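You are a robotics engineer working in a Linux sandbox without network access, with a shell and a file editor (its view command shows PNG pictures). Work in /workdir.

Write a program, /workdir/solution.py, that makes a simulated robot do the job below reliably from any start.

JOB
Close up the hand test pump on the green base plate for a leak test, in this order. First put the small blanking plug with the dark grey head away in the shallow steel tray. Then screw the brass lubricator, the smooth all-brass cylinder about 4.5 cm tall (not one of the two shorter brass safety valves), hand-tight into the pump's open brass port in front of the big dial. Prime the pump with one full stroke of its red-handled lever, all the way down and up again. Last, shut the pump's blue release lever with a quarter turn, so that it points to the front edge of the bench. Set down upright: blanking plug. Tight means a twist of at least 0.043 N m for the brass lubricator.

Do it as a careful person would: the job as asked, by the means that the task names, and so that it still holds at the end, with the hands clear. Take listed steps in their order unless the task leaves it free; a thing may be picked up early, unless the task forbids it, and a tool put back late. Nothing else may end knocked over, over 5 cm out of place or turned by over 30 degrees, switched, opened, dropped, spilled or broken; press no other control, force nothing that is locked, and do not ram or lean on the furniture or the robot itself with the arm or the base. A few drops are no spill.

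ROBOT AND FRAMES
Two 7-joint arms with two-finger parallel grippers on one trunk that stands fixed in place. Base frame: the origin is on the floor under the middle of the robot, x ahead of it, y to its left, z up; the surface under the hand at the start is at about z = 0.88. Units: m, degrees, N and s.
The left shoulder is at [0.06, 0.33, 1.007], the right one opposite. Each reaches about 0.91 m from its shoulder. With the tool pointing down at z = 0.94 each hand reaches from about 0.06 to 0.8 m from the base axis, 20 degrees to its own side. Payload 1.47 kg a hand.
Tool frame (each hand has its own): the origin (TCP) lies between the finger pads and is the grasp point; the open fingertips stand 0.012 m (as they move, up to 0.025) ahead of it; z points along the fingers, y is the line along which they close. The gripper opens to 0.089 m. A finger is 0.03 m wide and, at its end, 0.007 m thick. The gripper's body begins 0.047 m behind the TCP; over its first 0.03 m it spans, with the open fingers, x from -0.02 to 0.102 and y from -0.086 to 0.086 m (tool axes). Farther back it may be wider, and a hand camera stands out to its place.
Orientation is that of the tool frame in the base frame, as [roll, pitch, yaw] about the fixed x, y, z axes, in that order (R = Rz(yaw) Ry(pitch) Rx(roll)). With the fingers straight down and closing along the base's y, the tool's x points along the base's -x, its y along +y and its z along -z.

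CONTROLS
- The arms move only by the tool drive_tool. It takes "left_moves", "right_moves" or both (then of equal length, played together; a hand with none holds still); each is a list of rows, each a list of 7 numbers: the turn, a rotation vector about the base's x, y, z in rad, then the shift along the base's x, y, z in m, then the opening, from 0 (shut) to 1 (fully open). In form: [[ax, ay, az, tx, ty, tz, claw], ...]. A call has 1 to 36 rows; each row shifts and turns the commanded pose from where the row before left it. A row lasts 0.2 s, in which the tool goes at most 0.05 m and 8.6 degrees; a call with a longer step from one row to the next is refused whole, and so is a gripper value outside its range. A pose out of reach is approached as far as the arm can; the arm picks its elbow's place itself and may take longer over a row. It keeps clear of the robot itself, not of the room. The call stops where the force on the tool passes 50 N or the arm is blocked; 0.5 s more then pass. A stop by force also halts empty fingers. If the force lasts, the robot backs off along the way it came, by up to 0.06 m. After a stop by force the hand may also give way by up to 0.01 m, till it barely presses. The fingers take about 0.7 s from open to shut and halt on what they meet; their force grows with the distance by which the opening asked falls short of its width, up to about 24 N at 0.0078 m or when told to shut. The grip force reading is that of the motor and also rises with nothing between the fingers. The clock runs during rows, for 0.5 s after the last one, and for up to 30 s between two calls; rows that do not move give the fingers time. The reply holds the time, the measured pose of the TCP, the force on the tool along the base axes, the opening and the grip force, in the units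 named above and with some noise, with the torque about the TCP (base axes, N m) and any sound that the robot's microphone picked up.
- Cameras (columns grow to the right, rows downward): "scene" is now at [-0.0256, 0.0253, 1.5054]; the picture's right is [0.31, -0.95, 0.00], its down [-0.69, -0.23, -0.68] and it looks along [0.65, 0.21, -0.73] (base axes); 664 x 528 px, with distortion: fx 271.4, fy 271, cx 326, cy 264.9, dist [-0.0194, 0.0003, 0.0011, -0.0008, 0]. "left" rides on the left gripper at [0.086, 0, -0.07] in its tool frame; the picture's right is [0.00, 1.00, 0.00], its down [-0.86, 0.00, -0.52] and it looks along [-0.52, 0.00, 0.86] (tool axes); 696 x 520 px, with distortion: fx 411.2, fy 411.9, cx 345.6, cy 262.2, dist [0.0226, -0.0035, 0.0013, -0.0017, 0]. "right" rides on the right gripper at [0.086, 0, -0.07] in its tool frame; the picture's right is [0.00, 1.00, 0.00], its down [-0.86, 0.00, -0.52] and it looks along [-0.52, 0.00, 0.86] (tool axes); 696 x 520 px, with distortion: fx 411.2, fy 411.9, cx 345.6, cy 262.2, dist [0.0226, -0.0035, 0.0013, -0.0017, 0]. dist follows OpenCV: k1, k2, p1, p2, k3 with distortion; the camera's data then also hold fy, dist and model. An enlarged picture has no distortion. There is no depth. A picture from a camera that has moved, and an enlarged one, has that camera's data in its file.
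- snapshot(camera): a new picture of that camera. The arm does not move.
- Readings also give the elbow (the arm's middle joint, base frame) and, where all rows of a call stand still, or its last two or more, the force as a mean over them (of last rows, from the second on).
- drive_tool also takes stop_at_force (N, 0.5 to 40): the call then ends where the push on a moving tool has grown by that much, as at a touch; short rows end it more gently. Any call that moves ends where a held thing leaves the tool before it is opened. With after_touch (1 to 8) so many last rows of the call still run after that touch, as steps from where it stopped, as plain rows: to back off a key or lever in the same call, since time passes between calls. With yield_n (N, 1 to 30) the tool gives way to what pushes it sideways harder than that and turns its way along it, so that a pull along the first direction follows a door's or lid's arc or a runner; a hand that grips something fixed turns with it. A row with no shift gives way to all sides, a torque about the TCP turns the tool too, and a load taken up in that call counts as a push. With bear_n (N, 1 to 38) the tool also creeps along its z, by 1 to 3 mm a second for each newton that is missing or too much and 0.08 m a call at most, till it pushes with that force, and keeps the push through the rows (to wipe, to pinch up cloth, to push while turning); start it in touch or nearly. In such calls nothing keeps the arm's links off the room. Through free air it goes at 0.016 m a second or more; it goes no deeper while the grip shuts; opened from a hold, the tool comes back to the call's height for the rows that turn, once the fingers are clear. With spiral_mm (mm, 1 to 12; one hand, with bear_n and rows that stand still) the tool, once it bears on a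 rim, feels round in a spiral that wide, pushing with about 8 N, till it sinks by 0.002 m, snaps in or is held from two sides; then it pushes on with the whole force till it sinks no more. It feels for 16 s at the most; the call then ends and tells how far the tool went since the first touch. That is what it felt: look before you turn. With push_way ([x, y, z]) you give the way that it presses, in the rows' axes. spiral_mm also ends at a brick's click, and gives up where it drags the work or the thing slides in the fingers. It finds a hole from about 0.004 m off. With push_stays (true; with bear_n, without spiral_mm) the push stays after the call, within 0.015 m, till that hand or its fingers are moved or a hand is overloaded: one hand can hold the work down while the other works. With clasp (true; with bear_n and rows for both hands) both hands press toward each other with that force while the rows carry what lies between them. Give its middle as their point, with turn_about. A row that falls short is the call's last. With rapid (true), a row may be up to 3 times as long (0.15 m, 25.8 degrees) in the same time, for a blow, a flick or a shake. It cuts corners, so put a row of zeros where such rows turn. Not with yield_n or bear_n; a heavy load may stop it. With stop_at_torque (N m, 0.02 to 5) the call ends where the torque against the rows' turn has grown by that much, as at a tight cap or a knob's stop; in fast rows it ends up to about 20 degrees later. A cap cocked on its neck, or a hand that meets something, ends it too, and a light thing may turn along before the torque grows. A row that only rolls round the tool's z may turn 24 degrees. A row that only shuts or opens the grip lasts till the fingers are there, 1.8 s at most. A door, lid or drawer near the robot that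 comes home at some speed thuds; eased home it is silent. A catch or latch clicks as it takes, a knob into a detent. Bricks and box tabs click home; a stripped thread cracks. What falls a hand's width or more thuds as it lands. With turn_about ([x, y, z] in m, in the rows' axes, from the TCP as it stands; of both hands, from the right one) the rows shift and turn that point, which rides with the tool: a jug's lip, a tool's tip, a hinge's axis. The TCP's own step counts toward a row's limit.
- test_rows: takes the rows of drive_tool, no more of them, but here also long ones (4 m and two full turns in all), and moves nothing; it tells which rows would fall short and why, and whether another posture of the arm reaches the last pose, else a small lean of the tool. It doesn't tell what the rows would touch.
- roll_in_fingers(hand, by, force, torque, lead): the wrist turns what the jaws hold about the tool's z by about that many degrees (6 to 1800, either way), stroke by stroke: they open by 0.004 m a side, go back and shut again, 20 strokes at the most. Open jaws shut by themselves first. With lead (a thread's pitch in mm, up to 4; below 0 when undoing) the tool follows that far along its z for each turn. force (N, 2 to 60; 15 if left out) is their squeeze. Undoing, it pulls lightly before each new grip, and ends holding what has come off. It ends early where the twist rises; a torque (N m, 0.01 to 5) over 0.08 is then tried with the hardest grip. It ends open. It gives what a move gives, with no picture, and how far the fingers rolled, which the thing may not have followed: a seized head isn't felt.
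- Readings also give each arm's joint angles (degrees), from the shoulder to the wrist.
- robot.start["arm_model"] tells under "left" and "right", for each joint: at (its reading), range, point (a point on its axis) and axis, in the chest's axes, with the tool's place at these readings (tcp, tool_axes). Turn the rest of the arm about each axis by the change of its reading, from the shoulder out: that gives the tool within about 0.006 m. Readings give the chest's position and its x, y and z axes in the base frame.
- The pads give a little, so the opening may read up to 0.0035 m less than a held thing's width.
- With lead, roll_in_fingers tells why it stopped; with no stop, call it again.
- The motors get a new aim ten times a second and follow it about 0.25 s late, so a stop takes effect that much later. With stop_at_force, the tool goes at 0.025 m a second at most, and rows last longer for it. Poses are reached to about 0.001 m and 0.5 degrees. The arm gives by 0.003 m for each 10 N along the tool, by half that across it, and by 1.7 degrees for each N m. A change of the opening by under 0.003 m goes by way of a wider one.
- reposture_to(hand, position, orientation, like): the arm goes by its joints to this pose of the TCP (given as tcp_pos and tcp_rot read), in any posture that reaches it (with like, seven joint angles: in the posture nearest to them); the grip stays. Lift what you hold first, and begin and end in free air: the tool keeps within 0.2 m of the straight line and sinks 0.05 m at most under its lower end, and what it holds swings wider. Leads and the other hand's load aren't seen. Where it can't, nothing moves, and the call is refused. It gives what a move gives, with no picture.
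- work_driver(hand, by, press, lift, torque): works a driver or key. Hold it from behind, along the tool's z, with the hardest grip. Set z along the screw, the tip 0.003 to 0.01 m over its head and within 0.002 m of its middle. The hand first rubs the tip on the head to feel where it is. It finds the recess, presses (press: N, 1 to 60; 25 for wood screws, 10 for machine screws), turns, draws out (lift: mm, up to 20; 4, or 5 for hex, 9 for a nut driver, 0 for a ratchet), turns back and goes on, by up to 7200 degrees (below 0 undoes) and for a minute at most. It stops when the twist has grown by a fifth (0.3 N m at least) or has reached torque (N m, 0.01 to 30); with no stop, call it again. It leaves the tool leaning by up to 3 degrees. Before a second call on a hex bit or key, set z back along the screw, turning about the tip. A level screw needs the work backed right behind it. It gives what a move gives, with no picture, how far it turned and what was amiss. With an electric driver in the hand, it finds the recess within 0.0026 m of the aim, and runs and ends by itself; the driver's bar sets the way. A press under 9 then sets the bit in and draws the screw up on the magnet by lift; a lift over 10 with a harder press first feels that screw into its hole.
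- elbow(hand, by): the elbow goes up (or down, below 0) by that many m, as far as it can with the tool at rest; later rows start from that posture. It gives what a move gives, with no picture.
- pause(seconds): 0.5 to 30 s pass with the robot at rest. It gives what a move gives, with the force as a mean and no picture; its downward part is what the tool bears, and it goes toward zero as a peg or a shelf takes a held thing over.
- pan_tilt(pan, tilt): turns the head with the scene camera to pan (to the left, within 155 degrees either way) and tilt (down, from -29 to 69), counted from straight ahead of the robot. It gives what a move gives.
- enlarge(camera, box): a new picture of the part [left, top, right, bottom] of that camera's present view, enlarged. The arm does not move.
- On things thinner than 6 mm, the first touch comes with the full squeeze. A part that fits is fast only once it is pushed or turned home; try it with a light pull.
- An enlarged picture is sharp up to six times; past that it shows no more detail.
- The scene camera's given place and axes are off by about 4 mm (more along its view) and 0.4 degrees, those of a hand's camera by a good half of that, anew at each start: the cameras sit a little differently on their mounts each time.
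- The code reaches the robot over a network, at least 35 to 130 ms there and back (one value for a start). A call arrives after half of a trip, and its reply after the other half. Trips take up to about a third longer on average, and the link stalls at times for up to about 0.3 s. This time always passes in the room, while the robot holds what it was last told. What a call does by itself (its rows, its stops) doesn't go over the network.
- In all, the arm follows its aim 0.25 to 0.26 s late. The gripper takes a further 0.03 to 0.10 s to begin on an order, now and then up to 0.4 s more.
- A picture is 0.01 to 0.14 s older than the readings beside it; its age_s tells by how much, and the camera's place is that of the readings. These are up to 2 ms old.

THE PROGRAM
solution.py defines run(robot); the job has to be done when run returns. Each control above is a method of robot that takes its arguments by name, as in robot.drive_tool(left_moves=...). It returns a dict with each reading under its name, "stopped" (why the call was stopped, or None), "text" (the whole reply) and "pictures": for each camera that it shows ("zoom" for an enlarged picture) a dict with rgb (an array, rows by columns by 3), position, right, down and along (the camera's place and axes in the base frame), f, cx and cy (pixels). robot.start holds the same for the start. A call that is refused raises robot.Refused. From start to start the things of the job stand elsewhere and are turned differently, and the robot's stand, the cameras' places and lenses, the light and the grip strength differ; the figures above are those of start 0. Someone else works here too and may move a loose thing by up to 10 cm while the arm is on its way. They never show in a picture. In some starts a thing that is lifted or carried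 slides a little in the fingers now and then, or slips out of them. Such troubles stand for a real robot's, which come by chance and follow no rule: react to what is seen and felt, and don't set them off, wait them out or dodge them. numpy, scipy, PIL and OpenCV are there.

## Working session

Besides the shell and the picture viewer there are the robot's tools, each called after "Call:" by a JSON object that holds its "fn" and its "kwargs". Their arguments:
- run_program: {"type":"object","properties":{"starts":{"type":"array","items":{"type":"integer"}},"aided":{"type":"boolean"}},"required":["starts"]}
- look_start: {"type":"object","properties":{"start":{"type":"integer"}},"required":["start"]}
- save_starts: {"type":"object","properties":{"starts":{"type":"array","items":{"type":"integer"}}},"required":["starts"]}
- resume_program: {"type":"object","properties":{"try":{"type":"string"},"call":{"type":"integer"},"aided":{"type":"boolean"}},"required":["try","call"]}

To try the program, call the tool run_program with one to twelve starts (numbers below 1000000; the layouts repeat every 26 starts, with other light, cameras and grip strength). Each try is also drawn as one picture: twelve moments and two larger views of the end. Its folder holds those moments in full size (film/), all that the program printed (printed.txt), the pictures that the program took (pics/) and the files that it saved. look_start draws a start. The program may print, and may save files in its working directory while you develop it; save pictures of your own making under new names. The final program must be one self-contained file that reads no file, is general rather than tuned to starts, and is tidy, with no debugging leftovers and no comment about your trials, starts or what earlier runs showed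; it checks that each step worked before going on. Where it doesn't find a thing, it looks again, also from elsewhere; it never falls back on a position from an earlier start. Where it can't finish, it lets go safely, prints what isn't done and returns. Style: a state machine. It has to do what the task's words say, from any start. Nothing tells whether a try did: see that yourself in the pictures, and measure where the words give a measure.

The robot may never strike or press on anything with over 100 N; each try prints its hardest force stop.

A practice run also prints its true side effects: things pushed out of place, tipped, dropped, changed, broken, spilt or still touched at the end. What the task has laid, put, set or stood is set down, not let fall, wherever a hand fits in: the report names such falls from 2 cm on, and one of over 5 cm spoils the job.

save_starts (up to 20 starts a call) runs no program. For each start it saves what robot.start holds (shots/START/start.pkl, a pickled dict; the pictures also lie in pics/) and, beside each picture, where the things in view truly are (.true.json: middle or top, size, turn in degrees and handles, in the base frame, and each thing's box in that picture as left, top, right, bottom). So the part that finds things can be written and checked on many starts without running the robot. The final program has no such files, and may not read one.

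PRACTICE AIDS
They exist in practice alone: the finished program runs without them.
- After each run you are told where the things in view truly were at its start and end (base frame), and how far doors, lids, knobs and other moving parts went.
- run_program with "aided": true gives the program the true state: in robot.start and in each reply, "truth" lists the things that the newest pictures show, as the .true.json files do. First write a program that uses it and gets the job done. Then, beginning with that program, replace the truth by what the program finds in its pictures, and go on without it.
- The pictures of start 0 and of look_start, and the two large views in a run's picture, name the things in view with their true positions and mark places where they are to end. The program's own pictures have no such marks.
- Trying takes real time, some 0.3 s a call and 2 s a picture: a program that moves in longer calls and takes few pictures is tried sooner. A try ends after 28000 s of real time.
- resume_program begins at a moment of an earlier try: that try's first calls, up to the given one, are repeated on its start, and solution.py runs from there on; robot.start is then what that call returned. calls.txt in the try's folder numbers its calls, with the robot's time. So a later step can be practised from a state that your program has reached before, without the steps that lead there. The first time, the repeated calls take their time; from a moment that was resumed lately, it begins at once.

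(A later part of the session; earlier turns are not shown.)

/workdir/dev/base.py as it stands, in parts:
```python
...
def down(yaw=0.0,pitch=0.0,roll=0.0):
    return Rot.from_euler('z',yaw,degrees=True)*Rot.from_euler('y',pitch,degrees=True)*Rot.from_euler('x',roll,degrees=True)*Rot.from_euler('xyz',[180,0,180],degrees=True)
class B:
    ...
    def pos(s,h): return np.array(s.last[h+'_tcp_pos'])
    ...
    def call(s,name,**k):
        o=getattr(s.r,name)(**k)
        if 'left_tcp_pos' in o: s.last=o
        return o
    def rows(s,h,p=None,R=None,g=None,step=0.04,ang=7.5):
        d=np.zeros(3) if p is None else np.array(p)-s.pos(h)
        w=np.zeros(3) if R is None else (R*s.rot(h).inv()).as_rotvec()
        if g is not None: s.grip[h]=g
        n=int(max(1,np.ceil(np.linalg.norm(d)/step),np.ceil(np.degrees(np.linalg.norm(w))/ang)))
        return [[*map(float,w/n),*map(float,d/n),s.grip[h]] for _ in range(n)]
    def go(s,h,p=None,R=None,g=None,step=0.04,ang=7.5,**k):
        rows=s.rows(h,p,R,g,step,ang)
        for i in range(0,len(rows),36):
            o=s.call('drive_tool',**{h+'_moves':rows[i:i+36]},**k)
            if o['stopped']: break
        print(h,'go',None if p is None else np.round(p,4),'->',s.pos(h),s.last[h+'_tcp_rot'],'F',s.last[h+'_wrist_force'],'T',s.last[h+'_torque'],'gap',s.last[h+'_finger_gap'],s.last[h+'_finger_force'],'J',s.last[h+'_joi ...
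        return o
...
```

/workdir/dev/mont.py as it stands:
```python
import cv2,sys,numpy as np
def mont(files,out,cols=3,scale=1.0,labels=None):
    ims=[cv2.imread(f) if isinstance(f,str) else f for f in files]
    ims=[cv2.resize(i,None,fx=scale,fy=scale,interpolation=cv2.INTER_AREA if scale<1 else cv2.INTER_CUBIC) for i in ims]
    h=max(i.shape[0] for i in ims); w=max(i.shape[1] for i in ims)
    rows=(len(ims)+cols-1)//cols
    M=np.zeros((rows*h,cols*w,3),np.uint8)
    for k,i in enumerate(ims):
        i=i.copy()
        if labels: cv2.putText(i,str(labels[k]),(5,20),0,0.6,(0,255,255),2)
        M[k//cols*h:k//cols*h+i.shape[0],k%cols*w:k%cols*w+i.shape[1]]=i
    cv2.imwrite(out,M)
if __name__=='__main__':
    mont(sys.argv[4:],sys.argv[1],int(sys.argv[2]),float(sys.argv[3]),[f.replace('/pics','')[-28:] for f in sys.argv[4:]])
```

Call:
{"fn": "run_program", "kwargs": {"starts": [0], "aided": true}}

```text
start 0: the program ran to its end; ended at 112 s after 29 calls; force stops 0; side effects: none; picture: runs/005_start0/film.png
truly, at the start (base frame, m): blanking plug middle [0.328, 0.107, 0.895], turned -176.0 degrees; steel parts tray top [0.576, 0.212, 0.883], turned -91.0 degrees; test port middle [0.595, 0.065, 0.898], turned -90.0 degrees; pump lever middle [0.584, -0.03, 1.033], turned to -0.0 degrees (shut 0.0, open 30.0); release lever middle [0.585, -0.131, 0.929], turned to 90.0 degrees (shut 0.0, open 90.0); rubber stamp middle [0.411, -0.15, 0.919], turned -80.0 degrees; brass lubricator middle [0.441, 0.1, 0.902], turned -90.0 degrees; pen middle [0.341, -0.03, 0.885], turned -85.0 degrees; index card middle [0.426, -0.015, 0.88], turned -87.0 degrees; polishing mop middle [0.48, -0.39, 0.985], turned to 0.0 degrees (shut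 0.0, open 360.0); steel parts tray middle [0.576, 0.212, 0.891], turned -1.0 degrees
truly, at the end (base frame, m): blanking plug middle [0.328, 0.107, 0.895], turned -176.0 degrees; steel parts tray top [0.576, 0.212, 0.883], turned -91.0 degrees; test port middle [0.595, 0.065, 0.898], turned -90.0 degrees; pump lever middle [0.584, -0.03, 1.033], turned to -0.0 degrees (shut 0.0, open 30.0); release lever middle [0.585, -0.131, 0.929], turned to 90.0 degrees (shut 0.0, open 90.0); gauge needle middle [0.69, 0.073, 0.984], turned to -0.0 degrees (shut 0.0, open 272.0); brass lubricator middle [0.595, 0.065, 0.925], turned -87.0 degrees; pump ram middle [0.695, -0.03, 0.961], slid to -0.0 (shut -0.001, open 0.02); steel parts tray middle [0.576, 0.212, 0.891], turned -1.0 degrees; index card middle [0.426, -0.015, 0.88], turned -87.0 degrees; pen middle [0.341, -0.03, 0.885], turned -85.0 degrees; rubber stamp middle [0.411, -0.15, 0.919], turned -80.0 degrees; sponge middle [0.87, 0.13, 0.896]; polishing mop middle [0.48, -0.39, 0.985], turned to 0.0 degrees (shut 0.0, open 360.0); polisher switch middle [0.412, -0.383, 0.908], turned to 0.0 degrees (shut 0.0, open 50.0); scrap tin middle [0.92, -0.03, 0.903], turned -90.0 degrees
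truly, parts that move: pump lever turns from 0 (shut) to 30 (open) degrees: -0 at the start, -0 to -0 on the way, -0 at the end; release lever turns from 0 (shut) to 90 (open) degrees: 90 at the start, 90 to 90 on the way, 90 at the end; polishing mop turns from 0 (shut) to 360 (open) degrees: 0 at the start, 0 to 0 on the way, 0 at the end; polisher switch turns from 0 (shut) to 50 (open) degrees: 0 at the start, 0 to 0 on the way, 0 at the end; gauge needle turns from 0 (shut) to 272 (open) degrees: -0 at the start, -0 to -0 on the way, -0 at the end; pump ram slides from -1 (shut) to 20 (open) mm: 0 at the start, 0 to 0 on the way, -0 at the end
9.6] | left_wrist_force: [0.0, -0.2, -0.4] | left_mean force: [-0.11, -0.34, 4.58] | left_torque: [0.0, 0.02, 0.0] | left_finger_gap: 0.0243 | left_finger_force: 22.9 | left_joint angles: [36.7, 25.5, -13.0, 87.4, 5.9, 67.1, -157.7] | left joints allow a turn about the tool's z of: [20.0, -360.0] | the left tool went since the first touch: [-0.0002, 0.0001, -0.0003] | stopped in row 3 (left hand): it sank and bears again, or is held from two sides; the commanded pose is now the measured one
t: 71.6 | left_tcp_pos: [0.5934, 0.0651, 0.9069] | left_tcp_rot: [-178.5, 2.6, -90.7] | left_wrist_force: [-0.9, 0.2, 1.2] | left_torque: [-0.01, -0.08, 0.0] | left_finger_gap: 0.089 | left_finger_force: 0.4 | left_joint angles: [39.1, 27.7, -14.5, 90.7, 4.1, 62.2, -66.4] | stopped: the force on the tool changed by as much as was asked; the commanded pose is now the measured one | fingers rolled: 0.0 | strokes: 0
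t: 84.7 | left_tcp_pos: [0.5946, 0.0662, 0.9223] | left_tcp_rot: [-178.9, 2.5, -90.2] | left_wrist_force: [0.2, 0.7, 0.0] | left_mean force: [0.11, 0.11, 0.22] | left_torque: [-0.02, 0.01, -0.03] | left_finger_gap: 0.0408 | left_finger_force: 0.0 | left_joint angles: [38.3, 27.2, -13.9, 88.7, 4.0, 64.9, -66.0] | fingers rolled: 0.0 | strokes: 2 | stopped: the twist at the wrist rose to the torque asked for
t: 96.0 | left_tcp_pos: [0.5947, 0.0663, 0.9224] | left_tcp_rot: [-179.1, 2.5, -90.1] | left_wrist_force: [0.6, -0.2, -0.1] | left_mean force: [-0.17, 0.0, -0.13] | left_torque: [-0.05, 0.0, -0.04] | left_finger_gap: 0.0408 | left_finger_force: 0.0 | left_joint angles: [37.8, 27.3, -13.3, 88.5, 3.8, 65.2, -65.8] | fingers rolled: 0.0 | strokes: 2 | stopped: the twist at the wrist rose to the torque asked for
t: 107.5 | left_tcp_pos: [0.5947, 0.0662, 0.9224] | left_tcp_rot: [-179.2, 2.4, -90.1] | left_wrist_force: [0.4, 0.2, 0.1] | left_mean force: [0.08, -0.07, -0.12] | left_torque: [0.02, -0.01, 0.04] | left_finger_gap: 0.0408 | left_finger_force: 0.1 | left_joint angles: [37.3, 27.3, -12.7, 88.4, 3.6, 65.2, -65.7] | fingers rolled: 0.0 | strokes: 2 | stopped: the twist at the wrist rose to the torque asked for
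left go None -> [0.5947 0.0663 0.9224] [-179.2, 2.4, -90.1] F [0.6, 1.1, -0.9] T [-0.01, 0.0, 0.0] gap 0.0447 0.1 J [37.3, 27.3, -12.7, 88.4, 3.6, 65.2, -65.7] None []
left go [0.595 0.065 1.058] -> [0.595  0.0659 1.0575] [179.7, 0.1, 180.0] F [-0.5, 0.0, -0.3] T [0.02, 0.01, -0.02] gap 0.0447 0.0 J [24.6, 25.7, 2.6, 67.9, -1.4, 86.5, -152.9] None []
```

```bash
cd /workdir && head -14 runs/005_start0/printed.txt | cut -c1-600; cat runs/005_start0/calls.txt | tr '\n' ';'; python3 dev/mont.py view/a.png 4 0.7 $(ls runs/005_start0/pics/*.png | grep -v /000)
```

```text
right go [ 0.3  -0.33  1.25] -> [ 0.2994 -0.3313  1.2502] [179.8, 0.0, 180.0] F [-0.6, 0.0, -0.4] T [-0.03, 0.0, 0.01] gap 0.089 0.1 J [36.4, -35.9, -17.2, 97.2, -11.0, 117.0, -162.7] None []
left go [0.441 0.1   1.01 ] -> [0.4407 0.1003 1.0114] [180.0, -0.1, -180.0] F [-0.2, 0.6, 0.6] T [-0.04, 0.0, -0.02] gap 0.0486 0.0 J [44.0, -6.3, -12.3, 116.3, -1.4, 69.9, -147.7] None []
left go [0.441 0.1   0.923] -> [0.4413 0.0993 0.9223] [180.0, 0.0, -180.0] F [-0.3, -0.1, -1.1] T [0.02, -0.02, 0.0] gap 0.0486 0.1 J [43.3, -1.6, -12.0, 126.4, -0.4, 55.2, -148.5] None []
left go [0.441 0.1   0.923] -> [0.4408 0.1002 0.923 ] [180.0, 0.0, -180.0] F [-0.8, 0.3, 0.3] T [0.02, 0.03, -0.03] gap 0.0486 0.1 J [43.3, -1.9, -12.1, 126.6, -0.5, 55.2, -148.5] None []
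left go None -> [0.4408 0.1002 0.9229] [180.0, 0.0, -180.0] F [0.3, 0.0, -0.8] T [-0.02, 0.01, 0.01] gap 0.0288 0.0 J [43.3, -1.9, -12.1, 126.6, -0.5, 55.2, -148.5] None []
t: 9.2 | left_tcp_pos: [0.4408, 0.1001, 0.923] | left_tcp_rot: [180.0, 0.0, -180.0] | left_wrist_force: [-0.3, 0.0, 0.7] | left_mean force: [-0.04, -0.05, 0.14] | left_torque: [0.06, -0.01, 0.04] | left_finger_gap: 0.0243 | left_finger_force: 23.7 | left_joint angles: [43.3, -1.9, -12.1, 126.6, -0.5, 55.2, -148.5] | left joints allow a turn about the tool's z of: [20.0, -320.0]
left go [0.441 0.1   0.98 ] -> [0.4419 0.0997 0.9802] [180.0, 0.0, -180.0] F [-0.2, 0.0, -0.8] T [-0.01, 0.02, 0.0] gap 0.0243 23.4 J [42.9, -5.1, -11.4, 120.3, -1.1, 64.6, -148.0] None []
left go [0.595 0.065 0.976] -> [0.595  0.0646 0.9759] [180.0, 0.0, -180.0] F [0.2, 0.2, -0.1] T [0.03, 0.02, -0.02] gap 0.0243 24.2 J [38.4, 25.6, -15.7, 82.4, 7.0, 73.0, -157.9] None []
left go [0.595 0.065 0.955] -> [0.5953 0.0659 0.9545] [180.0, 0.0, -180.0] F [0.2, 0.6, 0.1] T [0.01, 0.04, 0.01] gap 0.0243 23.9 J [38.1, 26.1, -15.3, 85.2, 7.1, 69.7, -158.1] None []
left go [0.595 0.065 0.955] -> [0.5946 0.0644 0.9551] [180.0, 0.0, -180.0] F [0.3, 0.5, -1.3] T [-0.02, 0.0, 0.01] gap 0.0243 23.5 J [38.3, 26.0, -15.2, 85.1, 7.0, 69.8, -157.9] None []
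left go [0.595 0.065 0.943] -> [0.5946 0.0648 0.9457] [179.9, 0.0, -180.0] F [-0.4, 1.4, -0.4] T [0.03, -0.03, 0.01] gap 0.0243 24.2 J [38.2, 26.3, -15.0, 86.2, 7.0, 68.4, -157.9] stopped in row 12 (left hand): the force on the tool changed by as much as was asked; the commanded pose now lies on the row's line, as far along as the tool got []
t: 17.1 | left_tcp_pos: [0.5946, 0.0648, 0.9457] | left_tcp_rot: [179.9, 0.0, -180.0] | left_wrist_force: [-0.4, 1.4, -0.4] | left_torque: [0.03, -0.03, 0.01] | left_finger_gap: 0.0243 | left_finger_force: 24.2 | left_joint angles: [38.2, 26.3, -15.0, 86.2, 7.0, 68.4, -157.9] | left joints allow a turn about the tool's z of: [20.0, -360.0] | stopped in row 12 (left hand): the force on the tool changed by as much as was asked; the commanded pose now lies on the row's line, as far along as the tool got
t: 31.7 | left_tcp_pos: [0.5943, 0.0649, 0.9454] | left_tcp_rot: [-179.8, 0.7, 179.6] | left_wrist_force: [0.0, -0.2, -0.4] | left_mean force: [-0.11, -0.34, 4.58] | left_torque: [0.0, 0.02, 0.0] | left_finger_gap: 0.0243 | left_finger_force: 22.9 | left_joint angles: [36.7, 25.5, -13.0, 87.4, 5.9, 67.1, -157.7] | left joints allow a turn about the tool's z of: [20.0, -360.0] | the left tool went since the first touch: [-0.0002, 0.0001, -0.0003] | stopped in row 3 (left hand): it sank and bears again, or is held from two sides; the commanded pose is now the measured one
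t: 71.6 | left_tcp_pos: [0.5934, 0.0651, 0.9069] | left_tcp_rot: [-178.5, 2.6, -90.7] | left_wrist_force: [-0.9, 0.2, 1.2] | left_torque: [-0.01, -0.08, 0.0] | left_finger_gap: 0.089 | left_finger_force: 0.4 | left_joint angles: [39.1, 27.7, -14.5, 90.7, 4.1, 62.2, -66.4] | stopped: the force on the tool changed by as much as was asked; the commanded pose is now the measured one | fingers rolled: 0.0 | strokes: 0
1 1.8 s drive_tool;2 4.0 s drive_tool;3 4.1 s snapshot;4 5.7 s drive_tool;5 6.4 s drive_tool;6 6.5 s snapshot;7 7.5 s drive_tool;8 9.2 s drive_tool;9 9.3 s snapshot;10 10.5 s drive_tool;11 12.3 s drive_tool;12 12.3 s snapshot;13 13.3 s drive_tool;14 14.1 s drive_tool;15 14.2 s enlarge;16 17.1 s drive_tool;17 31.7 s drive_tool;18 31.7 s enlarge;19 71.6 s roll_in_fingers;20 71.7 s enlarge;21 84.7 s roll_in_fingers;22 84.7 s enlarge;23 96.0 s roll_in_fingers;24 96.1 s enlarge;25 107.5 s roll_in_fingers;26 107.5 s enlarge;27 108.3 s drive_tool;28 111.4 s drive_tool;29 111.5 s enlarge;
```

View /workdir/view/a.png

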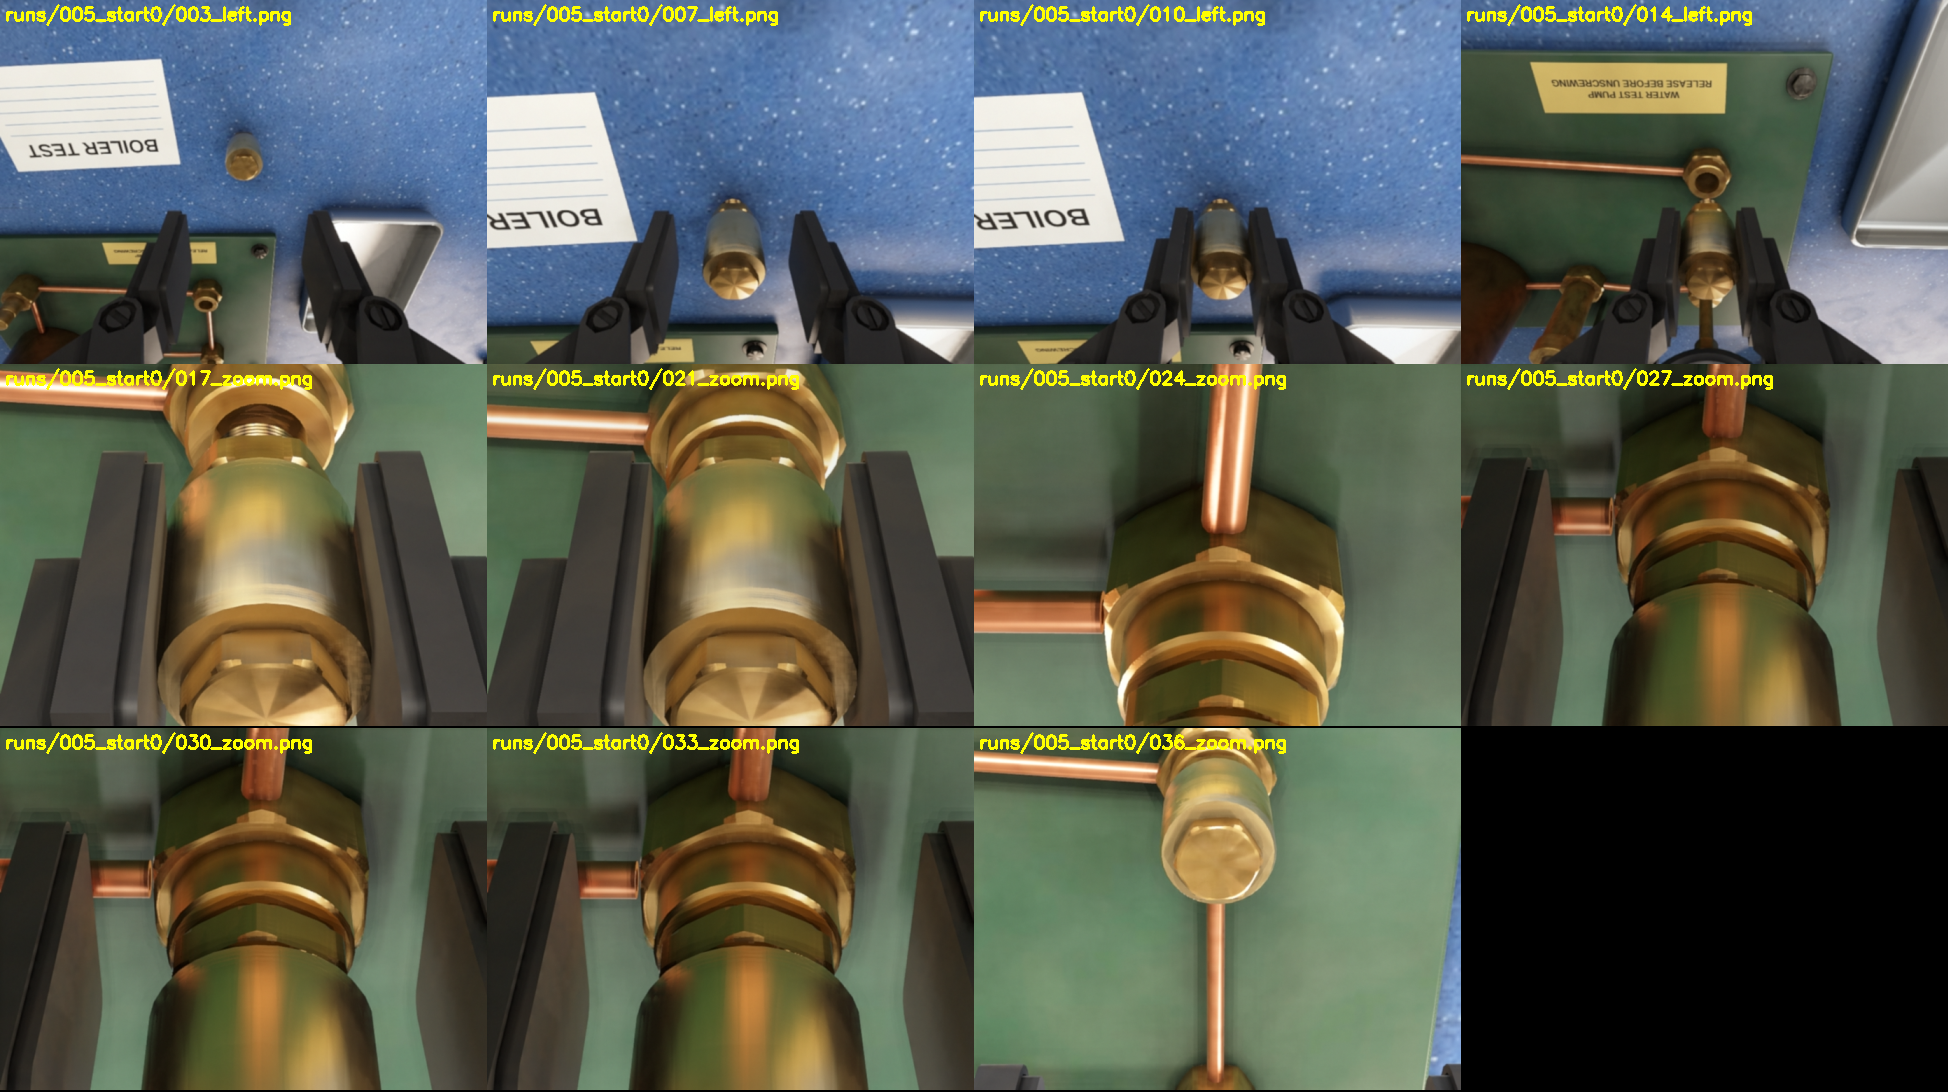

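```bash
cd /workdir && cat > dev/p4.py <<'E'
def short(o):
    return ' | '.join(l for l in o['text'].split('\n') if not l.startswith(('right','chest','head','left_elbow','left_joint','left joints')))
def lub(o):
    return [(t['centre'],t['yaw'],t['tilt'],t['foot_top_z']) for t in o['truth'] if t['name']=='brass lubricator']
def run(robot):
    b=B(robot); b.grip['left']=0
    print(lub(robot.start))
    p=b.pos('left')
    def rep(tag,o): print(tag,o['left_tcp_pos'],o['left_tcp_rot'],'F',o['left_wrist_force'],'T',o['left_torque'],o['left_finger_gap'],o['left_finger_force'],lub(o),(o['stopped'] or '')[:80])
    def mv(*a,**k):
        o=b.call('drive_tool',left_moves=b.rows('left',*a,**k)); return o
    # first stroke
    o=b.call('drive_tool',left_moves=[[0,0,-np.radians(3.5),0,0,0,0]]*4); rep('first',o)
    for i in range(18):
        o=b.call('drive_tool',left_moves=[[0]*6+[0.38]]); rep('open',o); b.grip['left']=0.38
        o=mv(p,down(26),ang=8); 
        o=b.call('drive_tool',left_moves=[[0]*6+[0.0]]); rep('shut',o); b.grip['left']=0
        o=b.call('drive_tool',left_moves=[[0,0,-np.radians(4),0,0,0,0]]*10,stop_at_torque=0.1); rep('TURN %d'%i,o)
        if o['stopped']: 
            print(short(o)); print(short(b.call('pause',seconds=2))); break
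    b.call('enlarge',camera='left',box=[246,260,446,410])
    for i in range(12):
        o=b.call('drive_tool',left_moves=[[0,0,-np.radians(1),0,0,0,0]]*2); rep('MORE %d'%i,o)
        if 'sound' in o['text']: print(short(o))
E
cat dev/base.py dev/p4.py > solution.py
```

```text
(no output)
```

Call:
{"fn": "resume_program", "kwargs": {"try": "005_start0", "call": 16, "aided": true}}

```text
start 0: the program ran to its end; ended at 146 s after 87 calls; force stops 0; side effects: lubricator is still touched; picture: runs/006_start0/film.png
truly, at the start (base frame, m): blanking plug middle [0.328, 0.107, 0.895], turned -176.0 degrees; steel parts tray top [0.576, 0.212, 0.883], turned -91.0 degrees; test port middle [0.595, 0.065, 0.898], turned -90.0 degrees; pump lever middle [0.584, -0.03, 1.033], turned to -0.0 degrees (shut 0.0, open 30.0); release lever middle [0.585, -0.131, 0.929], turned to 90.0 degrees (shut 0.0, open 90.0); rubber stamp middle [0.411, -0.15, 0.919], turned -80.0 degrees; brass lubricator middle [0.441, 0.1, 0.902], turned -90.0 degrees; pen middle [0.341, -0.03, 0.885], turned -85.0 degrees; index card middle [0.426, -0.015, 0.88], turned -87.0 degrees; polishing mop middle [0.48, -0.39, 0.985], turned to 0.0 degrees (shut 0.0, open 360.0); steel parts tray middle [0.576, 0.212, 0.891], turned -1.0 degrees
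truly, at the end (base frame, m): blanking plug middle [0.328, 0.107, 0.895], turned -176.0 degrees; steel parts tray top [0.576, 0.212, 0.883], turned -91.0 degrees; test port middle [0.595, 0.065, 0.898], turned -90.0 degrees; pump lever middle [0.584, -0.03, 1.033], turned to -0.0 degrees (shut 0.0, open 30.0); release lever middle [0.585, -0.131, 0.929], turned to 90.0 degrees (shut 0.0, open 90.0); brass lubricator middle [0.595, 0.065, 0.923], turned -90.0 degrees; gauge needle middle [0.69, 0.073, 0.984], turned to -0.0 degrees (shut 0.0, open 272.0); steel parts tray middle [0.576, 0.212, 0.891], turned -1.0 degrees; index card middle [0.426, -0.015, 0.88], turned -87.0 degrees; pen middle [0.341, -0.03, 0.885], turned -85.0 degrees; rubber stamp middle [0.411, -0.15, 0.919], turned -80.0 degrees; sponge middle [0.87, 0.13, 0.896]; polishing mop middle [0.48, -0.39, 0.985], turned to 0.0 degrees (shut 0.0, open 360.0); scrap tin middle [0.92, -0.03, 0.903], turned -90.0 degrees; polisher switch middle [0.412, -0.383, 0.908], turned to 0.0 degrees (shut 0.0, open 50.0); ink pad middle [0.29, -0.425, 0.888], turned -90.0 degrees
truly, parts that move: pump lever turns from 0 (shut) to 30 (open) degrees: -0 at the start, -0 to -0 on the way, -0 at the end; release lever turns from 0 (shut) to 90 (open) degrees: 90 at the start, 90 to 90 on the way, 90 at the end; polishing mop turns from 0 (shut) to 360 (open) degrees: 0 at the start, 0 to 0 on the way, 0 at the end; polisher switch turns from 0 (shut) to 50 (open) degrees: 0 at the start, 0 to 0 on the way, 0 at the end; gauge needle turns from 0 (shut) to 272 (open) degrees: -0 at the start, -0 to -0 on the way, -0 at the end; pump ram slides from -1 (shut) to 20 (open) mm: 0 at the start, 0 to 0 on the way, 0 at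 the end
nt asked; the commanded
t: 131.9 | left_tcp_pos: [0.5943, 0.0649, 0.9447] | left_tcp_rot: [-179.9, 0.1, -177.7] | left_wrist_force: [-1.3, 0.1, 0.2] | left_torque: [0.0, -0.03, -0.05] | left_finger_gap: 0.0239 | left_finger_force: 24.2 | stopped in row 8 (left hand): the torque grew by the amount asked; the commanded pose is now the measured one
t: 134.5 | left_tcp_pos: [0.5943, 0.0649, 0.9447] | left_tcp_rot: [-179.9, 0.1, -177.7] | left_wrist_force: [-1.8, -0.8, -0.8] | left_mean force: [-1.46, 0.28, 0.14] | left_torque: [0.03, 0.02, -0.05] | left_finger_gap: 0.0239 | left_finger_force: 24.1
MORE 0 [0.5943, 0.0649, 0.9447] [-179.9, 0.1, -179.3] F [0.3, 0.8, 0.1] T [0.02, 0.0, 0.08] 0.0239 23.9 [([0.595, 0.065, 0.924], -89.0, 0, [0.901, 0.946])] 
MORE 1 [0.5944, 0.0649, 0.9446] [-179.9, 0.1, 179.1] F [-1.1, -0.2, 0.1] T [0.02, 0.01, 0.33] 0.0239 23.9 [([0.595, 0.065, 0.923], -90.0, 0, [0.901, 0.946])] 
MORE 2 [0.5947, 0.0649, 0.9447] [-179.9, 0.2, 177.0] F [0.2, -0.4, -0.1] T [-0.01, -0.01, 0.24] 0.0239 24.2 [([0.595, 0.065, 0.923], -90.0, 0, [0.901, 0.946])] 
MORE 3 [0.595, 0.0649, 0.9447] [-179.9, 0.2, 174.9] F [0.3, 0.2, -0.7] T [0.03, -0.03, 0.19] 0.0239 24.2 [([0.595, 0.065, 0.923], -90.0, 0, [0.901, 0.946])] 
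MORE 4 [0.5952, 0.0649, 0.9448] [-179.9, 0.3, 172.6] F [2.4, -1.1, 0.3] T [0.03, -0.03, 0.17] 0.0236 24.2 [([0.595, 0.065, 0.923], -90.0, 0, [0.901, 0.946])] 
MORE 5 [0.5949, 0.0649, 0.9447] [180.0, 0.2, 170.9] F [0.4, 0.2, -0.4] T [0.01, 0.0, 0.14] 0.0236 23.4 [([0.595, 0.065, 0.923], -90.0, 0, [0.901, 0.946])] 
MORE 6 [0.595, 0.0649, 0.9447] [180.0, 0.2, 168.9] F [0.2, 0.5, 0.0] T [-0.02, 0.02, 0.18] 0.0236 24.0 [([0.595, 0.065, 0.923], -90.0, 0, [0.901, 0.946])] 
MORE 7 [0.595, 0.0649, 0.9447] [180.0, 0.2, 166.6] F [0.2, -0.3, 0.7] T [-0.01, -0.03, 0.2] 0.0232 24.2 [([0.595, 0.065, 0.923], -90.0, 0, [0.901, 0.946])] 
MORE 8 [0.5951, 0.0649, 0.9447] [180.0, 0.2, 165.1] F [0.6, -0.6, 1.1] T [-0.03, 0.01, 0.26] 0.0232 24.2 [([0.595, 0.065, 0.923], -90.0, 0, [0.901, 0.946])] 
MORE 9 [0.5952, 0.0648, 0.9447] [180.0, 0.2, 163.1] F [-0.5, -0.3, 0.3] T [0.02, 0.03, 0.33] 0.0232 23.6 [([0.595, 0.065, 0.923], -90.0, 0, [0.901, 0.946])] 
MORE 10 [0.5953, 0.0648, 0.9447] [-180.0, 0.3, 161.2] F [-0.2, -1.1, -0.2] T [0.01, 0.03, 0.32] 0.0238 24.2 [([0.595, 0.065, 0.923], -90.0, 0, [0.901, 0.946])] 
MORE 11 [0.5949, 0.0649, 0.9447] [179.9, 0.3, 159.1] F [-0.6, 0.9, 0.3] T [0.02, -0.02, 0.34] 0.0238 23.9 [([0.595, 0.065, 0.923], -90.0, 0, [0.901, 0.946])]
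```

```bash
cd /workdir && cut -c1-330 $(ls -d runs/* | tail -1)/printed.txt
```

```text
[([0.595, 0.065, 0.925], -90.0, 0, [0.903, 0.948])]
first [0.5946, 0.0649, 0.9458] [179.9, 0.1, 166.2] F [3.2, 0.2, -1.2] T [-0.01, 0.01, -0.02] 0.0238 23.4 [([0.595, 0.065, 0.925], -104.0, 0, [0.903, 0.948])] 
open [0.5936, 0.0646, 0.9459] [179.9, 0.1, 166.2] F [-0.4, 0.5, -0.2] T [0.02, 0.0, 0.01] 0.034 0.0 [([0.595, 0.065, 0.925], -104.0, 0, [0.903, 0.948])] 
shut [0.5953, 0.0652, 0.9461] [-180.0, 0.1, -154.3] F [0.7, -0.8, 1.0] T [-0.02, -0.01, 0.02] 0.0236 23.4 [([0.595, 0.065, 0.925], -104.0, 0, [0.903, 0.948])] 
TURN 0 [0.5955, 0.0649, 0.9458] [-180.0, 0.1, 165.7] F [-0.4, -1.0, -0.3] T [-0.01, 0.04, -0.01] 0.0236 23.7 [([0.595, 0.065, 0.925], -144.0, 0, [0.902, 0.947])] 
open [0.5955, 0.0649, 0.9458] [180.0, 0.1, 165.8] F [0.4, -0.4, -0.4] T [-0.01, 0.0, -0.01] 0.0335 0.1 [([0.595, 0.065, 0.925], -144.0, 0, [0.902, 0.947])] 
shut [0.5948, 0.0651, 0.9457] [-179.8, 0.2, -154.1] F [2.5, -2.0, -0.1] T [-0.02, -0.01, 0.02] 0.0239 24.0 [([0.595, 0.065, 0.925], -144.0, 0, [0.902, 0.947])] 
TURN 1 [0.595, 0.0652, 0.9456] [-179.8, -0.2, 166.2] F [-0.2, -0.1, 0.5] T [-0.04, -0.02, -0.01] 0.0239 24.1 [([0.595, 0.065, 0.925], 177.0, 0, [0.902, 0.947])] 
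open [0.595, 0.0652, 0.9456] [-179.8, -0.2, 166.2] F [0.1, -0.9, 0.6] T [0.02, 0.01, -0.02] 0.0334 0.1 [([0.595, 0.065, 0.925], 177.0, 0, [0.902, 0.947])] 
shut [0.5943, 0.0644, 0.9468] [179.8, 0.1, -154.0] F [0.6, 0.3, -0.5] T [0.02, 0.05, 0.0] 0.0239 24.3 [([0.595, 0.065, 0.925], 177.0, 0, [0.902, 0.947])] 
TURN 2 [0.5941, 0.065, 0.9467] [179.8, 0.1, 165.7] F [-0.5, 0.6, -0.3] T [0.03, 0.0, -0.02] 0.0239 24.0 [([0.595, 0.065, 0.925], 136.0, 0, [0.902, 0.947])] 
open [0.5941, 0.065, 0.9468] [179.8, 0.1, 165.7] F [0.1, -0.1, 0.5] T [0.01, 0.01, 0.03] 0.034 0.0 [([0.595, 0.065, 0.925], 136.0, 0, [0.902, 0.947])] 
shut [0.5948, 0.0648, 0.9453] [-179.9, 0.1, -153.8] F [-0.3, -0.3, 0.2] T [0.0, -0.01, -0.01] 0.0237 24.6 [([0.595, 0.065, 0.925], 136.0, 0, [0.902, 0.947])] 
TURN 3 [0.5948, 0.0651, 0.9453] [-179.8, 0.1, 166.2] F [1.3, 0.0, -0.6] T [-0.01, -0.01, 0.02] 0.0237 24.0 [([0.595, 0.065, 0.925], 96.0, 0, [0.902, 0.947])] 
open [0.5948, 0.0651, 0.9453] [-179.8, 0.1, 166.2] F [-0.9, -0.3, 0.7] T [0.0, -0.01, -0.02] 0.0336 0.1 [([0.595, 0.065, 0.925], 96.0, 0, [0.902, 0.947])] 
shut [0.5944, 0.0646, 0.9455] [179.8, 0.0, -154.2] F [-0.6, 0.4, 1.3] T [-0.02, -0.04, 0.01] 0.0236 23.6 [([0.595, 0.065, 0.925], 96.0, 0, [0.902, 0.947])] 
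TURN 4 [0.5944, 0.065, 0.9454] [179.8, -0.3, 165.8] F [-4.0, 2.4, 0.5] T [-0.01, 0.04, -0.01] 0.0236 24.4 [([0.595, 0.065, 0.925], 56.0, 0, [0.902, 0.947])] 
open [0.5943, 0.065, 0.9454] [179.8, -0.2, 165.9] F [-0.4, -0.3, 0.2] T [0.01, 0.0, 0.0] 0.0335 0.2 [([0.595, 0.065, 0.925], 56.0, 0, [0.902, 0.947])] 
shut [0.5957, 0.0653, 0.9462] [-179.8, -0.1, -154.0] F [-1.0, 0.1, 0.1] T [0.04, 0.0, 0.03] 0.0237 24.0 [([0.595, 0.065, 0.925], 56.0, 0, [0.902, 0.947])] 
TURN 5 [0.5958, 0.0648, 0.9461] [-179.8, -0.1, 165.8] F [0.4, 0.6, 0.3] T [0.04, -0.02, 0.01] 0.0237 23.7 [([0.595, 0.065, 0.925], 16.0, 0, [0.902, 0.947])] 
open [0.5959, 0.0648, 0.9464] [-179.8, -0.1, 165.9] F [-0.4, -0.5, 0.4] T [0.02, -0.02, -0.01] 0.0341 0.0 [([0.595, 0.065, 0.925], 16.0, 0, [0.902, 0.947])] 
shut [0.5942, 0.0646, 0.9457] [180.0, 0.3, -154.0] F [-0.6, -0.3, -0.7] T [0.01, 0.02, -0.01] 0.0236 24.1 [([0.595, 0.065, 0.925], 16.0, 0, [0.902, 0.947])] 
TURN 6 [0.5941, 0.0652, 0.9456] [-180.0, 0.3, 165.9] F [-0.3, -0.1, -0.5] T [0.01, 0.02, -0.01] 0.0236 23.3 [([0.595, 0.065, 0.924], -25.0, 0, [0.902, 0.947])] 
open [0.5941, 0.0652, 0.9456] [-180.0, 0.3, 165.9] F [0.1, 0.7, 0.6] T [0.02, -0.06, -0.02] 0.0336 0.1 [([0.595, 0.065, 0.924], -25.0, 0, [0.902, 0.947])] 
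shut [0.5947, 0.0648, 0.9454] [179.9, -0.1, -153.7] F [1.7, -1.4, 0.3] T [-0.03, -0.01, -0.01] 0.0235 24.1 [([0.595, 0.065, 0.924], -24.0, 0, [0.902, 0.947])] 
TURN 7 [0.5947, 0.0649, 0.9453] [179.9, -0.1, 166.1] F [-0.9, 0.0, 0.7] T [-0.01, -0.04, -0.03] 0.0235 23.9 [([0.595, 0.065, 0.924], -64.0, 0, [0.902, 0.947])] 
open [0.5947, 0.0649, 0.9455] [179.9, -0.1, 166.2] F [0.0, 0.1, -0.4] T [0.05, -0.05, 0.0] 0.0335 0.1 [([0.595, 0.065, 0.924], -64.0, 0, [0.902, 0.947])] 
shut [0.5948, 0.0647, 0.9469] [-180.0, -0.2, -154.0] F [-1.0, -0.3, 0.2] T [0.0, -0.01, -0.01] 0.0238 23.9 [([0.595, 0.065, 0.924], -64.0, 0, [0.902, 0.947])] 
TURN 8 [0.5948, 0.0648, 0.9468] [-180.0, -0.2, 165.9] F [0.4, -0.1, 2.8] T [0.02, 0.04, 0.01] 0.0238 24.0 [([0.595, 0.065, 0.924], -105.0, 0, [0.902, 0.947])] 
open [0.5946, 0.065, 0.9457] [-180.0, -0.2, 165.9] F [-0.7, -0.4, 0.2] T [0.02, 0.02, 0.01] 0.0339 0.1 [([0.595, 0.065, 0.924], -105.0, 0, [0.902, 0.947])] 
shut [0.5949, 0.0649, 0.9468] [180.0, 0.3, -153.8] F [-0.1, 0.8, 0.1] T [0.03, 0.01, 0.0] 0.0234 23.9 [([0.595, 0.065, 0.924], -105.0, 0, [0.902, 0.947])] 
TURN 9 [0.5949, 0.0649, 0.9467] [180.0, 0.3, 166.1] F [0.3, -0.1, -1.2] T [0.05, -0.01, -0.02] 0.0234 24.2 [([0.595, 0.065, 0.924], -145.0, 0, [0.902, 0.947])] 
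open [0.5949, 0.0649, 0.9467] [180.0, 0.3, 166.1] F [-1.0, -0.1, 0.0] T [-0.02, -0.01, 0.02] 0.0339 0.1 [([0.595, 0.065, 0.924], -145.0, 0, [0.902, 0.947])] 
shut [0.5946, 0.0648, 0.9456] [-179.7, -0.1, -153.9] F [0.2, -1.1, -1.1] T [0.0, -0.01, 0.03] 0.0237 23.9 [([0.595, 0.065, 0.924], -145.0, 0, [0.902, 0.947])] 
TURN 10 [0.5947, 0.065, 0.9455] [-179.7, -0.1, 166.0] F [-0.4, -0.7, 0.4] T [0.0, -0.02, 0.03] 0.0237 24.0 [([0.595, 0.065, 0.924], 175.0, 0, [0.902, 0.947])] 
open [0.5947, 0.0649, 0.9456] [-179.7, -0.1, 166.0] F [0.1, 0.6, -0.2] T [0.03, 0.0, 0.0] 0.0336 0.0 [([0.595, 0.065, 0.924], 175.0, 0, [0.902, 0.947])] 
shut [0.5944, 0.0646, 0.9451] [179.9, 0.1, -154.1] F [0.2, 1.0, -0.9] T [0.02, -0.05, 0.02] 0.0241 23.6 [([0.595, 0.065, 0.924], 175.0, 0, [0.902, 0.947])] 
TURN 11 [0.5944, 0.0651, 0.9451] [179.8, -0.1, 166.0] F [-2.4, 1.0, 0.7] T [0.0, 0.02, 0.03] 0.0241 23.3 [([0.595, 0.065, 0.924], 135.0, 0, [0.901, 0.947])] 
open [0.5946, 0.0639, 0.945] [179.8, -0.1, 166.0] F [1.3, -0.1, -0.4] T [-0.02, 0.02, -0.01] 0.0341 0.1 [([0.595, 0.065, 0.924], 135.0, 0, [0.901, 0.946])] 
shut [0.595, 0.0649, 0.9466] [180.0, -0.1, -154.1] F [1.0, -2.2, -0.7] T [-0.02, 0.03, -0.04] 0.0235 24.3 [([0.595, 0.065, 0.924], 134.0, 0, [0.901, 0.947])] 
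TURN 12 [0.595, 0.0649, 0.9465] [-180.0, 0.0, 166.2] F [2.4, -2.4, -0.5] T [0.01, 0.0, -0.02] 0.0235 24.1 [([0.595, 0.065, 0.924], 95.0, 0, [0.901, 0.946])] 
open [0.5948, 0.0657, 0.9465] [-180.0, 0.0, 165.7] F [1.3, 0.4, 0.0] T [0.02, -0.01, 0.01] 0.0335 0.0 [([0.595, 0.065, 0.924], 94.0, 0, [0.901, 0.946])] 
shut [0.5947, 0.0648, 0.9465] [-179.9, 0.0, -153.8] F [-0.4, 0.8, 0.0] T [0.01, -0.03, 0.01] 0.0235 23.8 [([0.595, 0.065, 0.924], 94.0, 0, [0.901, 0.946])] 
TURN 13 [0.5947, 0.065, 0.9465] [-179.9, 0.0, 166.1] F [0.7, -0.2, 0.7] T [0.0, 0.03, 0.0] 0.0235 23.9 [([0.595, 0.065, 0.924], 54.0, 0, [0.901, 0.946])] 
open [0.5947, 0.0649, 0.9464] [-179.9, 0.0, 166.1] F [0.0, -0.3, 0.4] T [0.0, -0.02, -0.01] 0.0338 0.1 [([0.595, 0.065, 0.924], 54.0, 0, [0.901, 0.946])] 
shut [0.595, 0.0647, 0.9453] [179.8, 0.1, -153.7] F [-0.3, -1.5, 0.5] T [0.01, 0.0, 0.04] 0.0243 24.0 [([0.595, 0.065, 0.924], 54.0, 0, [0.901, 0.946])] 
TURN 14 [0.595, 0.0648, 0.9452] [179.9, 0.1, 166.0] F [2.7, -2.2, 0.8] T [0.04, 0.02, 0.02] 0.0243 23.4 [([0.595, 0.065, 0.924], 14.0, 0, [0.901, 0.946])] 
open [0.5949, 0.0651, 0.9449] [179.9, 0.1, 166.0] F [-0.3, -0.2, -0.2] T [-0.03, 0.01, -0.01] 0.0342 0.0 [([0.595, 0.065, 0.924], 14.0, 0, [0.901, 0.946])] 
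shut [0.5951, 0.0647, 0.946] [179.9, 0.1, -153.7] F [0.8, -0.1, -0.7] T [0.02, -0.01, 0.06] 0.0231 23.7 [([0.595, 0.065, 0.924], 14.0, 0, [0.901, 0.946])] 
TURN 15 [0.5951, 0.0648, 0.9459] [179.9, 0.1, 166.1] F [-0.8, -0.3, 1.0] T [0.03, 0.02, 0.01] 0.0231 24.1 [([0.595, 0.065, 0.924], -27.0, 0, [0.901, 0.946])] 
open [0.5951, 0.0648, 0.9459] [179.9, 0.1, 166.1] F [-0.2, -0.7, -0.2] T [-0.02, 0.01, 0.0] 0.0333 0.0 [([0.595, 0.065, 0.924], -27.0, 0, [0.901, 0.946])] 
shut [0.5947, 0.0648, 0.9463] [-179.9, 0.1, -153.8] F [1.9, -1.5, -0.3] T [-0.05, -0.01, -0.03] 0.0235 24.0 [([0.595, 0.065, 0.924], -27.0, 0, [0.901, 0.946])] 
TURN 16 [0.5947, 0.0651, 0.9463] [-179.9, -0.1, 166.1] F [0.9, -0.6, 1.0] T [-0.04, -0.03, 0.0] 0.0235 23.7 [([0.595, 0.065, 0.924], -67.0, 0, [0.901, 0.946])] 
open [0.5948, 0.065, 0.9475] [-179.9, -0.1, 166.0] F [-0.4, 0.1, 0.2] T [-0.02, -0.02, -0.02] 0.0339 0.2 [([0.595, 0.065, 0.924], -67.0, 0, [0.901, 0.946])] 
shut [0.595, 0.0652, 0.9447] [-179.8, 0.0, -154.0] F [1.6, -1.7, -0.6] T [-0.03, -0.04, 0.05] 0.0239 23.8 [([0.595, 0.065, 0.924], -67.0, 0, [0.901, 0.946])] 
TURN 17 [0.5943, 0.0649, 0.9447] [-179.9, 0.1, -177.7] F [-1.3, 0.1, 0.2] T [0.0, -0.03, -0.05] 0.0239 24.2 [([0.595, 0.065, 0.924], -87.0, 0, [0.901, 0.946])] stopped in row 8 (left hand): the torque grew by the amount asked; the commanded
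t: 131.9 | left_tcp_pos: [0.5943, 0.0649, 0.9447] | left_tcp_rot: [-179.9, 0.1, -177.7] | left_wrist_force: [-1.3, 0.1, 0.2] | left_torque: [0.0, -0.03, -0.05] | left_finger_gap: 0.0239 | left_finger_force: 24.2 | stopped in row 8 (left hand): the torque grew by the amount asked; the commanded pose is now the measured one
t: 134.5 | left_tcp_pos: [0.5943, 0.0649, 0.9447] | left_tcp_rot: [-179.9, 0.1, -177.7] | left_wrist_force: [-1.8, -0.8, -0.8] | left_mean force: [-1.46, 0.28, 0.14] | left_torque: [0.03, 0.02, -0.05] | left_finger_gap: 0.0239 | left_finger_force: 24.1
MORE 0 [0.5943, 0.0649, 0.9447] [-179.9, 0.1, -179.3] F [0.3, 0.8, 0.1] T [0.02, 0.0, 0.08] 0.0239 23.9 [([0.595, 0.065, 0.924], -89.0, 0, [0.901, 0.946])] 
MORE 1 [0.5944, 0.0649, 0.9446] [-179.9, 0.1, 179.1] F [-1.1, -0.2, 0.1] T [0.02, 0.01, 0.33] 0.0239 23.9 [([0.595, 0.065, 0.923], -90.0, 0, [0.901, 0.946])] 
MORE 2 [0.5947, 0.0649, 0.9447] [-179.9, 0.2, 177.0] F [0.2, -0.4, -0.1] T [-0.01, -0.01, 0.24] 0.0239 24.2 [([0.595, 0.065, 0.923], -90.0, 0, [0.901, 0.946])] 
MORE 3 [0.595, 0.0649, 0.9447] [-179.9, 0.2, 174.9] F [0.3, 0.2, -0.7] T [0.03, -0.03, 0.19] 0.0239 24.2 [([0.595, 0.065, 0.923], -90.0, 0, [0.901, 0.946])] 
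MORE 4 [0.5952, 0.0649, 0.9448] [-179.9, 0.3, 172.6] F [2.4, -1.1, 0.3] T [0.03, -0.03, 0.17] 0.0236 24.2 [([0.595, 0.065, 0.923], -90.0, 0, [0.901, 0.946])] 
MORE 5 [0.5949, 0.0649, 0.9447] [180.0, 0.2, 170.9] F [0.4, 0.2, -0.4] T [0.01, 0.0, 0.14] 0.0236 23.4 [([0.595, 0.065, 0.923], -90.0, 0, [0.901, 0.946])] 
MORE 6 [0.595, 0.0649, 0.9447] [180.0, 0.2, 168.9] F [0.2, 0.5, 0.0] T [-0.02, 0.02, 0.18] 0.0236 24.0 [([0.595, 0.065, 0.923], -90.0, 0, [0.901, 0.946])] 
MORE 7 [0.595, 0.0649, 0.9447] [180.0, 0.2, 166.6] F [0.2, -0.3, 0.7] T [-0.01, -0.03, 0.2] 0.0232 24.2 [([0.595, 0.065, 0.923], -90.0, 0, [0.901, 0.946])] 
MORE 8 [0.5951, 0.0649, 0.9447] [180.0, 0.2, 165.1] F [0.6, -0.6, 1.1] T [-0.03, 0.01, 0.26] 0.0232 24.2 [([0.595, 0.065, 0.923], -90.0, 0, [0.901, 0.946])] 
MORE 9 [0.5952, 0.0648, 0.9447] [180.0, 0.2, 163.1] F [-0.5, -0.3, 0.3] T [0.02, 0.03, 0.33] 0.0232 23.6 [([0.595, 0.065, 0.923], -90.0, 0, [0.901, 0.946])] 
MORE 10 [0.5953, 0.0648, 0.9447] [-180.0, 0.3, 161.2] F [-0.2, -1.1, -0.2] T [0.01, 0.03, 0.32] 0.0238 24.2 [([0.595, 0.065, 0.923], -90.0, 0, [0.901, 0.946])] 
MORE 11 [0.5949, 0.0649, 0.9447] [179.9, 0.3, 159.1] F [-0.6, 0.9, 0.3] T [0.02, -0.02, 0.34] 0.0238 23.9 [([0.595, 0.065, 0.923], -90.0, 0, [0.901, 0.946])] 
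```

```bash
cd /workdir && cat > dev/p5.py <<'E'
def lev(o):
    return [(t['name'][:4],t['now']) for t in o['truth'] if 'lever' in t['name']]
def run(robot):
    b=B(robot); h='right'
    def rep(tag,o): print(tag,o[h+'_tcp_pos'],o[h+'_tcp_rot'],'F',o[h+'_wrist_force'],o.get(h+'_mean force'),'T',o[h+'_torque'],o[h+'_finger_gap'],o[h+'_finger_force'],lev(o),(o['stopped'] or '')[:80],[l for l in o['text'].split('\n') if not l.startswith(('left','right','t:','chest','head','stopped'))])
    b.go('left',[0.3,0.33,1.2],down(30))
    piv=np.array([0.729,-0.03,0.98])
    def at(a,r=0.18): return piv+r*np.array([-np.cos(np.radians(20-a)),0,np.sin(np.radians(20-a))])
    b.go(h,at(0)+[-0.02,0,0.11],down(0,0),g=0.6)
    b.call('snapshot',camera=h)
    b.go(h,at(0)+[0,0,0.06],down(0,5))
    b.go(h,at(0)+[0,0,0.008],down(0,5),step=0.02)
    rep('shut',b.call('drive_tool',right_moves=[[0]*7])); b.grip[h]=0
    b.call('snapshot',camera=h)
    def arc(deg,n,**k):
        return b.call('drive_tool',right_moves=[[0,-np.radians(deg)/n,0,0,0,0,0]]*n+[[0]*7]*(0 if k else 3),turn_about=list(map(float,piv-b.pos(h))),**k)
    for i in range(7): rep('down',arc(4,2))
    rep('end',arc(5,10,stop_at_force=8))
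    b.call('snapshot',camera=h)
    for i in range(7): rep('up',arc(-4,2))
    rep('end',arc(-5,10,stop_at_force=8))
    rep('open',b.call('drive_tool',right_moves=[[0]*6+[0.6]])); b.grip[h]=0.6
    b.go(h,at(0)+[0,0,0.07],down(0,0))
    v=np.array([0.585,-0.105,0.946])
    b.go(h,v+[0.0,-0.06,0.15],down(0,0))
    b.go(h,v+[0.0,-0.045,0.08],down(0,0))
    b.call('snapshot',camera=h)
    b.go(h,v+[0.03,-0.045,0.05],g=0.0)
    b.go(h,v+[0.03,-0.045,0.0],step=0.02)
    # closed fingertips: 0.030 along x, 0.014 along y
    def tip(a):
        d=np.array([-np.sin(np.radians(a)),-np.cos(np.radians(a)),0]); n=np.array([np.cos(np.radians(a)),-np.sin(np.radians(a)),0])
        return v+0.042*d+n*0.0065+[0.015*np.cos(np.radians(a))**0.5 if a<90 else 0,-0.007*min(1,a/10),0]
    for a in range(0,91,10):
        o=b.call('drive_tool',right_moves=b.rows(h,tip(a),down(0),step=0.004)+[[0]*7]*2); rep('push %d'%a,o)
    o=b.call('drive_tool',right_moves=[[0,0,0,0,0.001,0,0]]*8,stop_at_force=6); rep('end',o)
    b.go(h,b.pos(h)+[0,-0.008,0])
    b.go(h,b.pos(h)+[0,0,0.06])
    b.go(h,g=0.8)
    b.call('snapshot',camera=h)
E
cat dev/base.py dev/p5.py > solution.py
```

```text
(no output)
```

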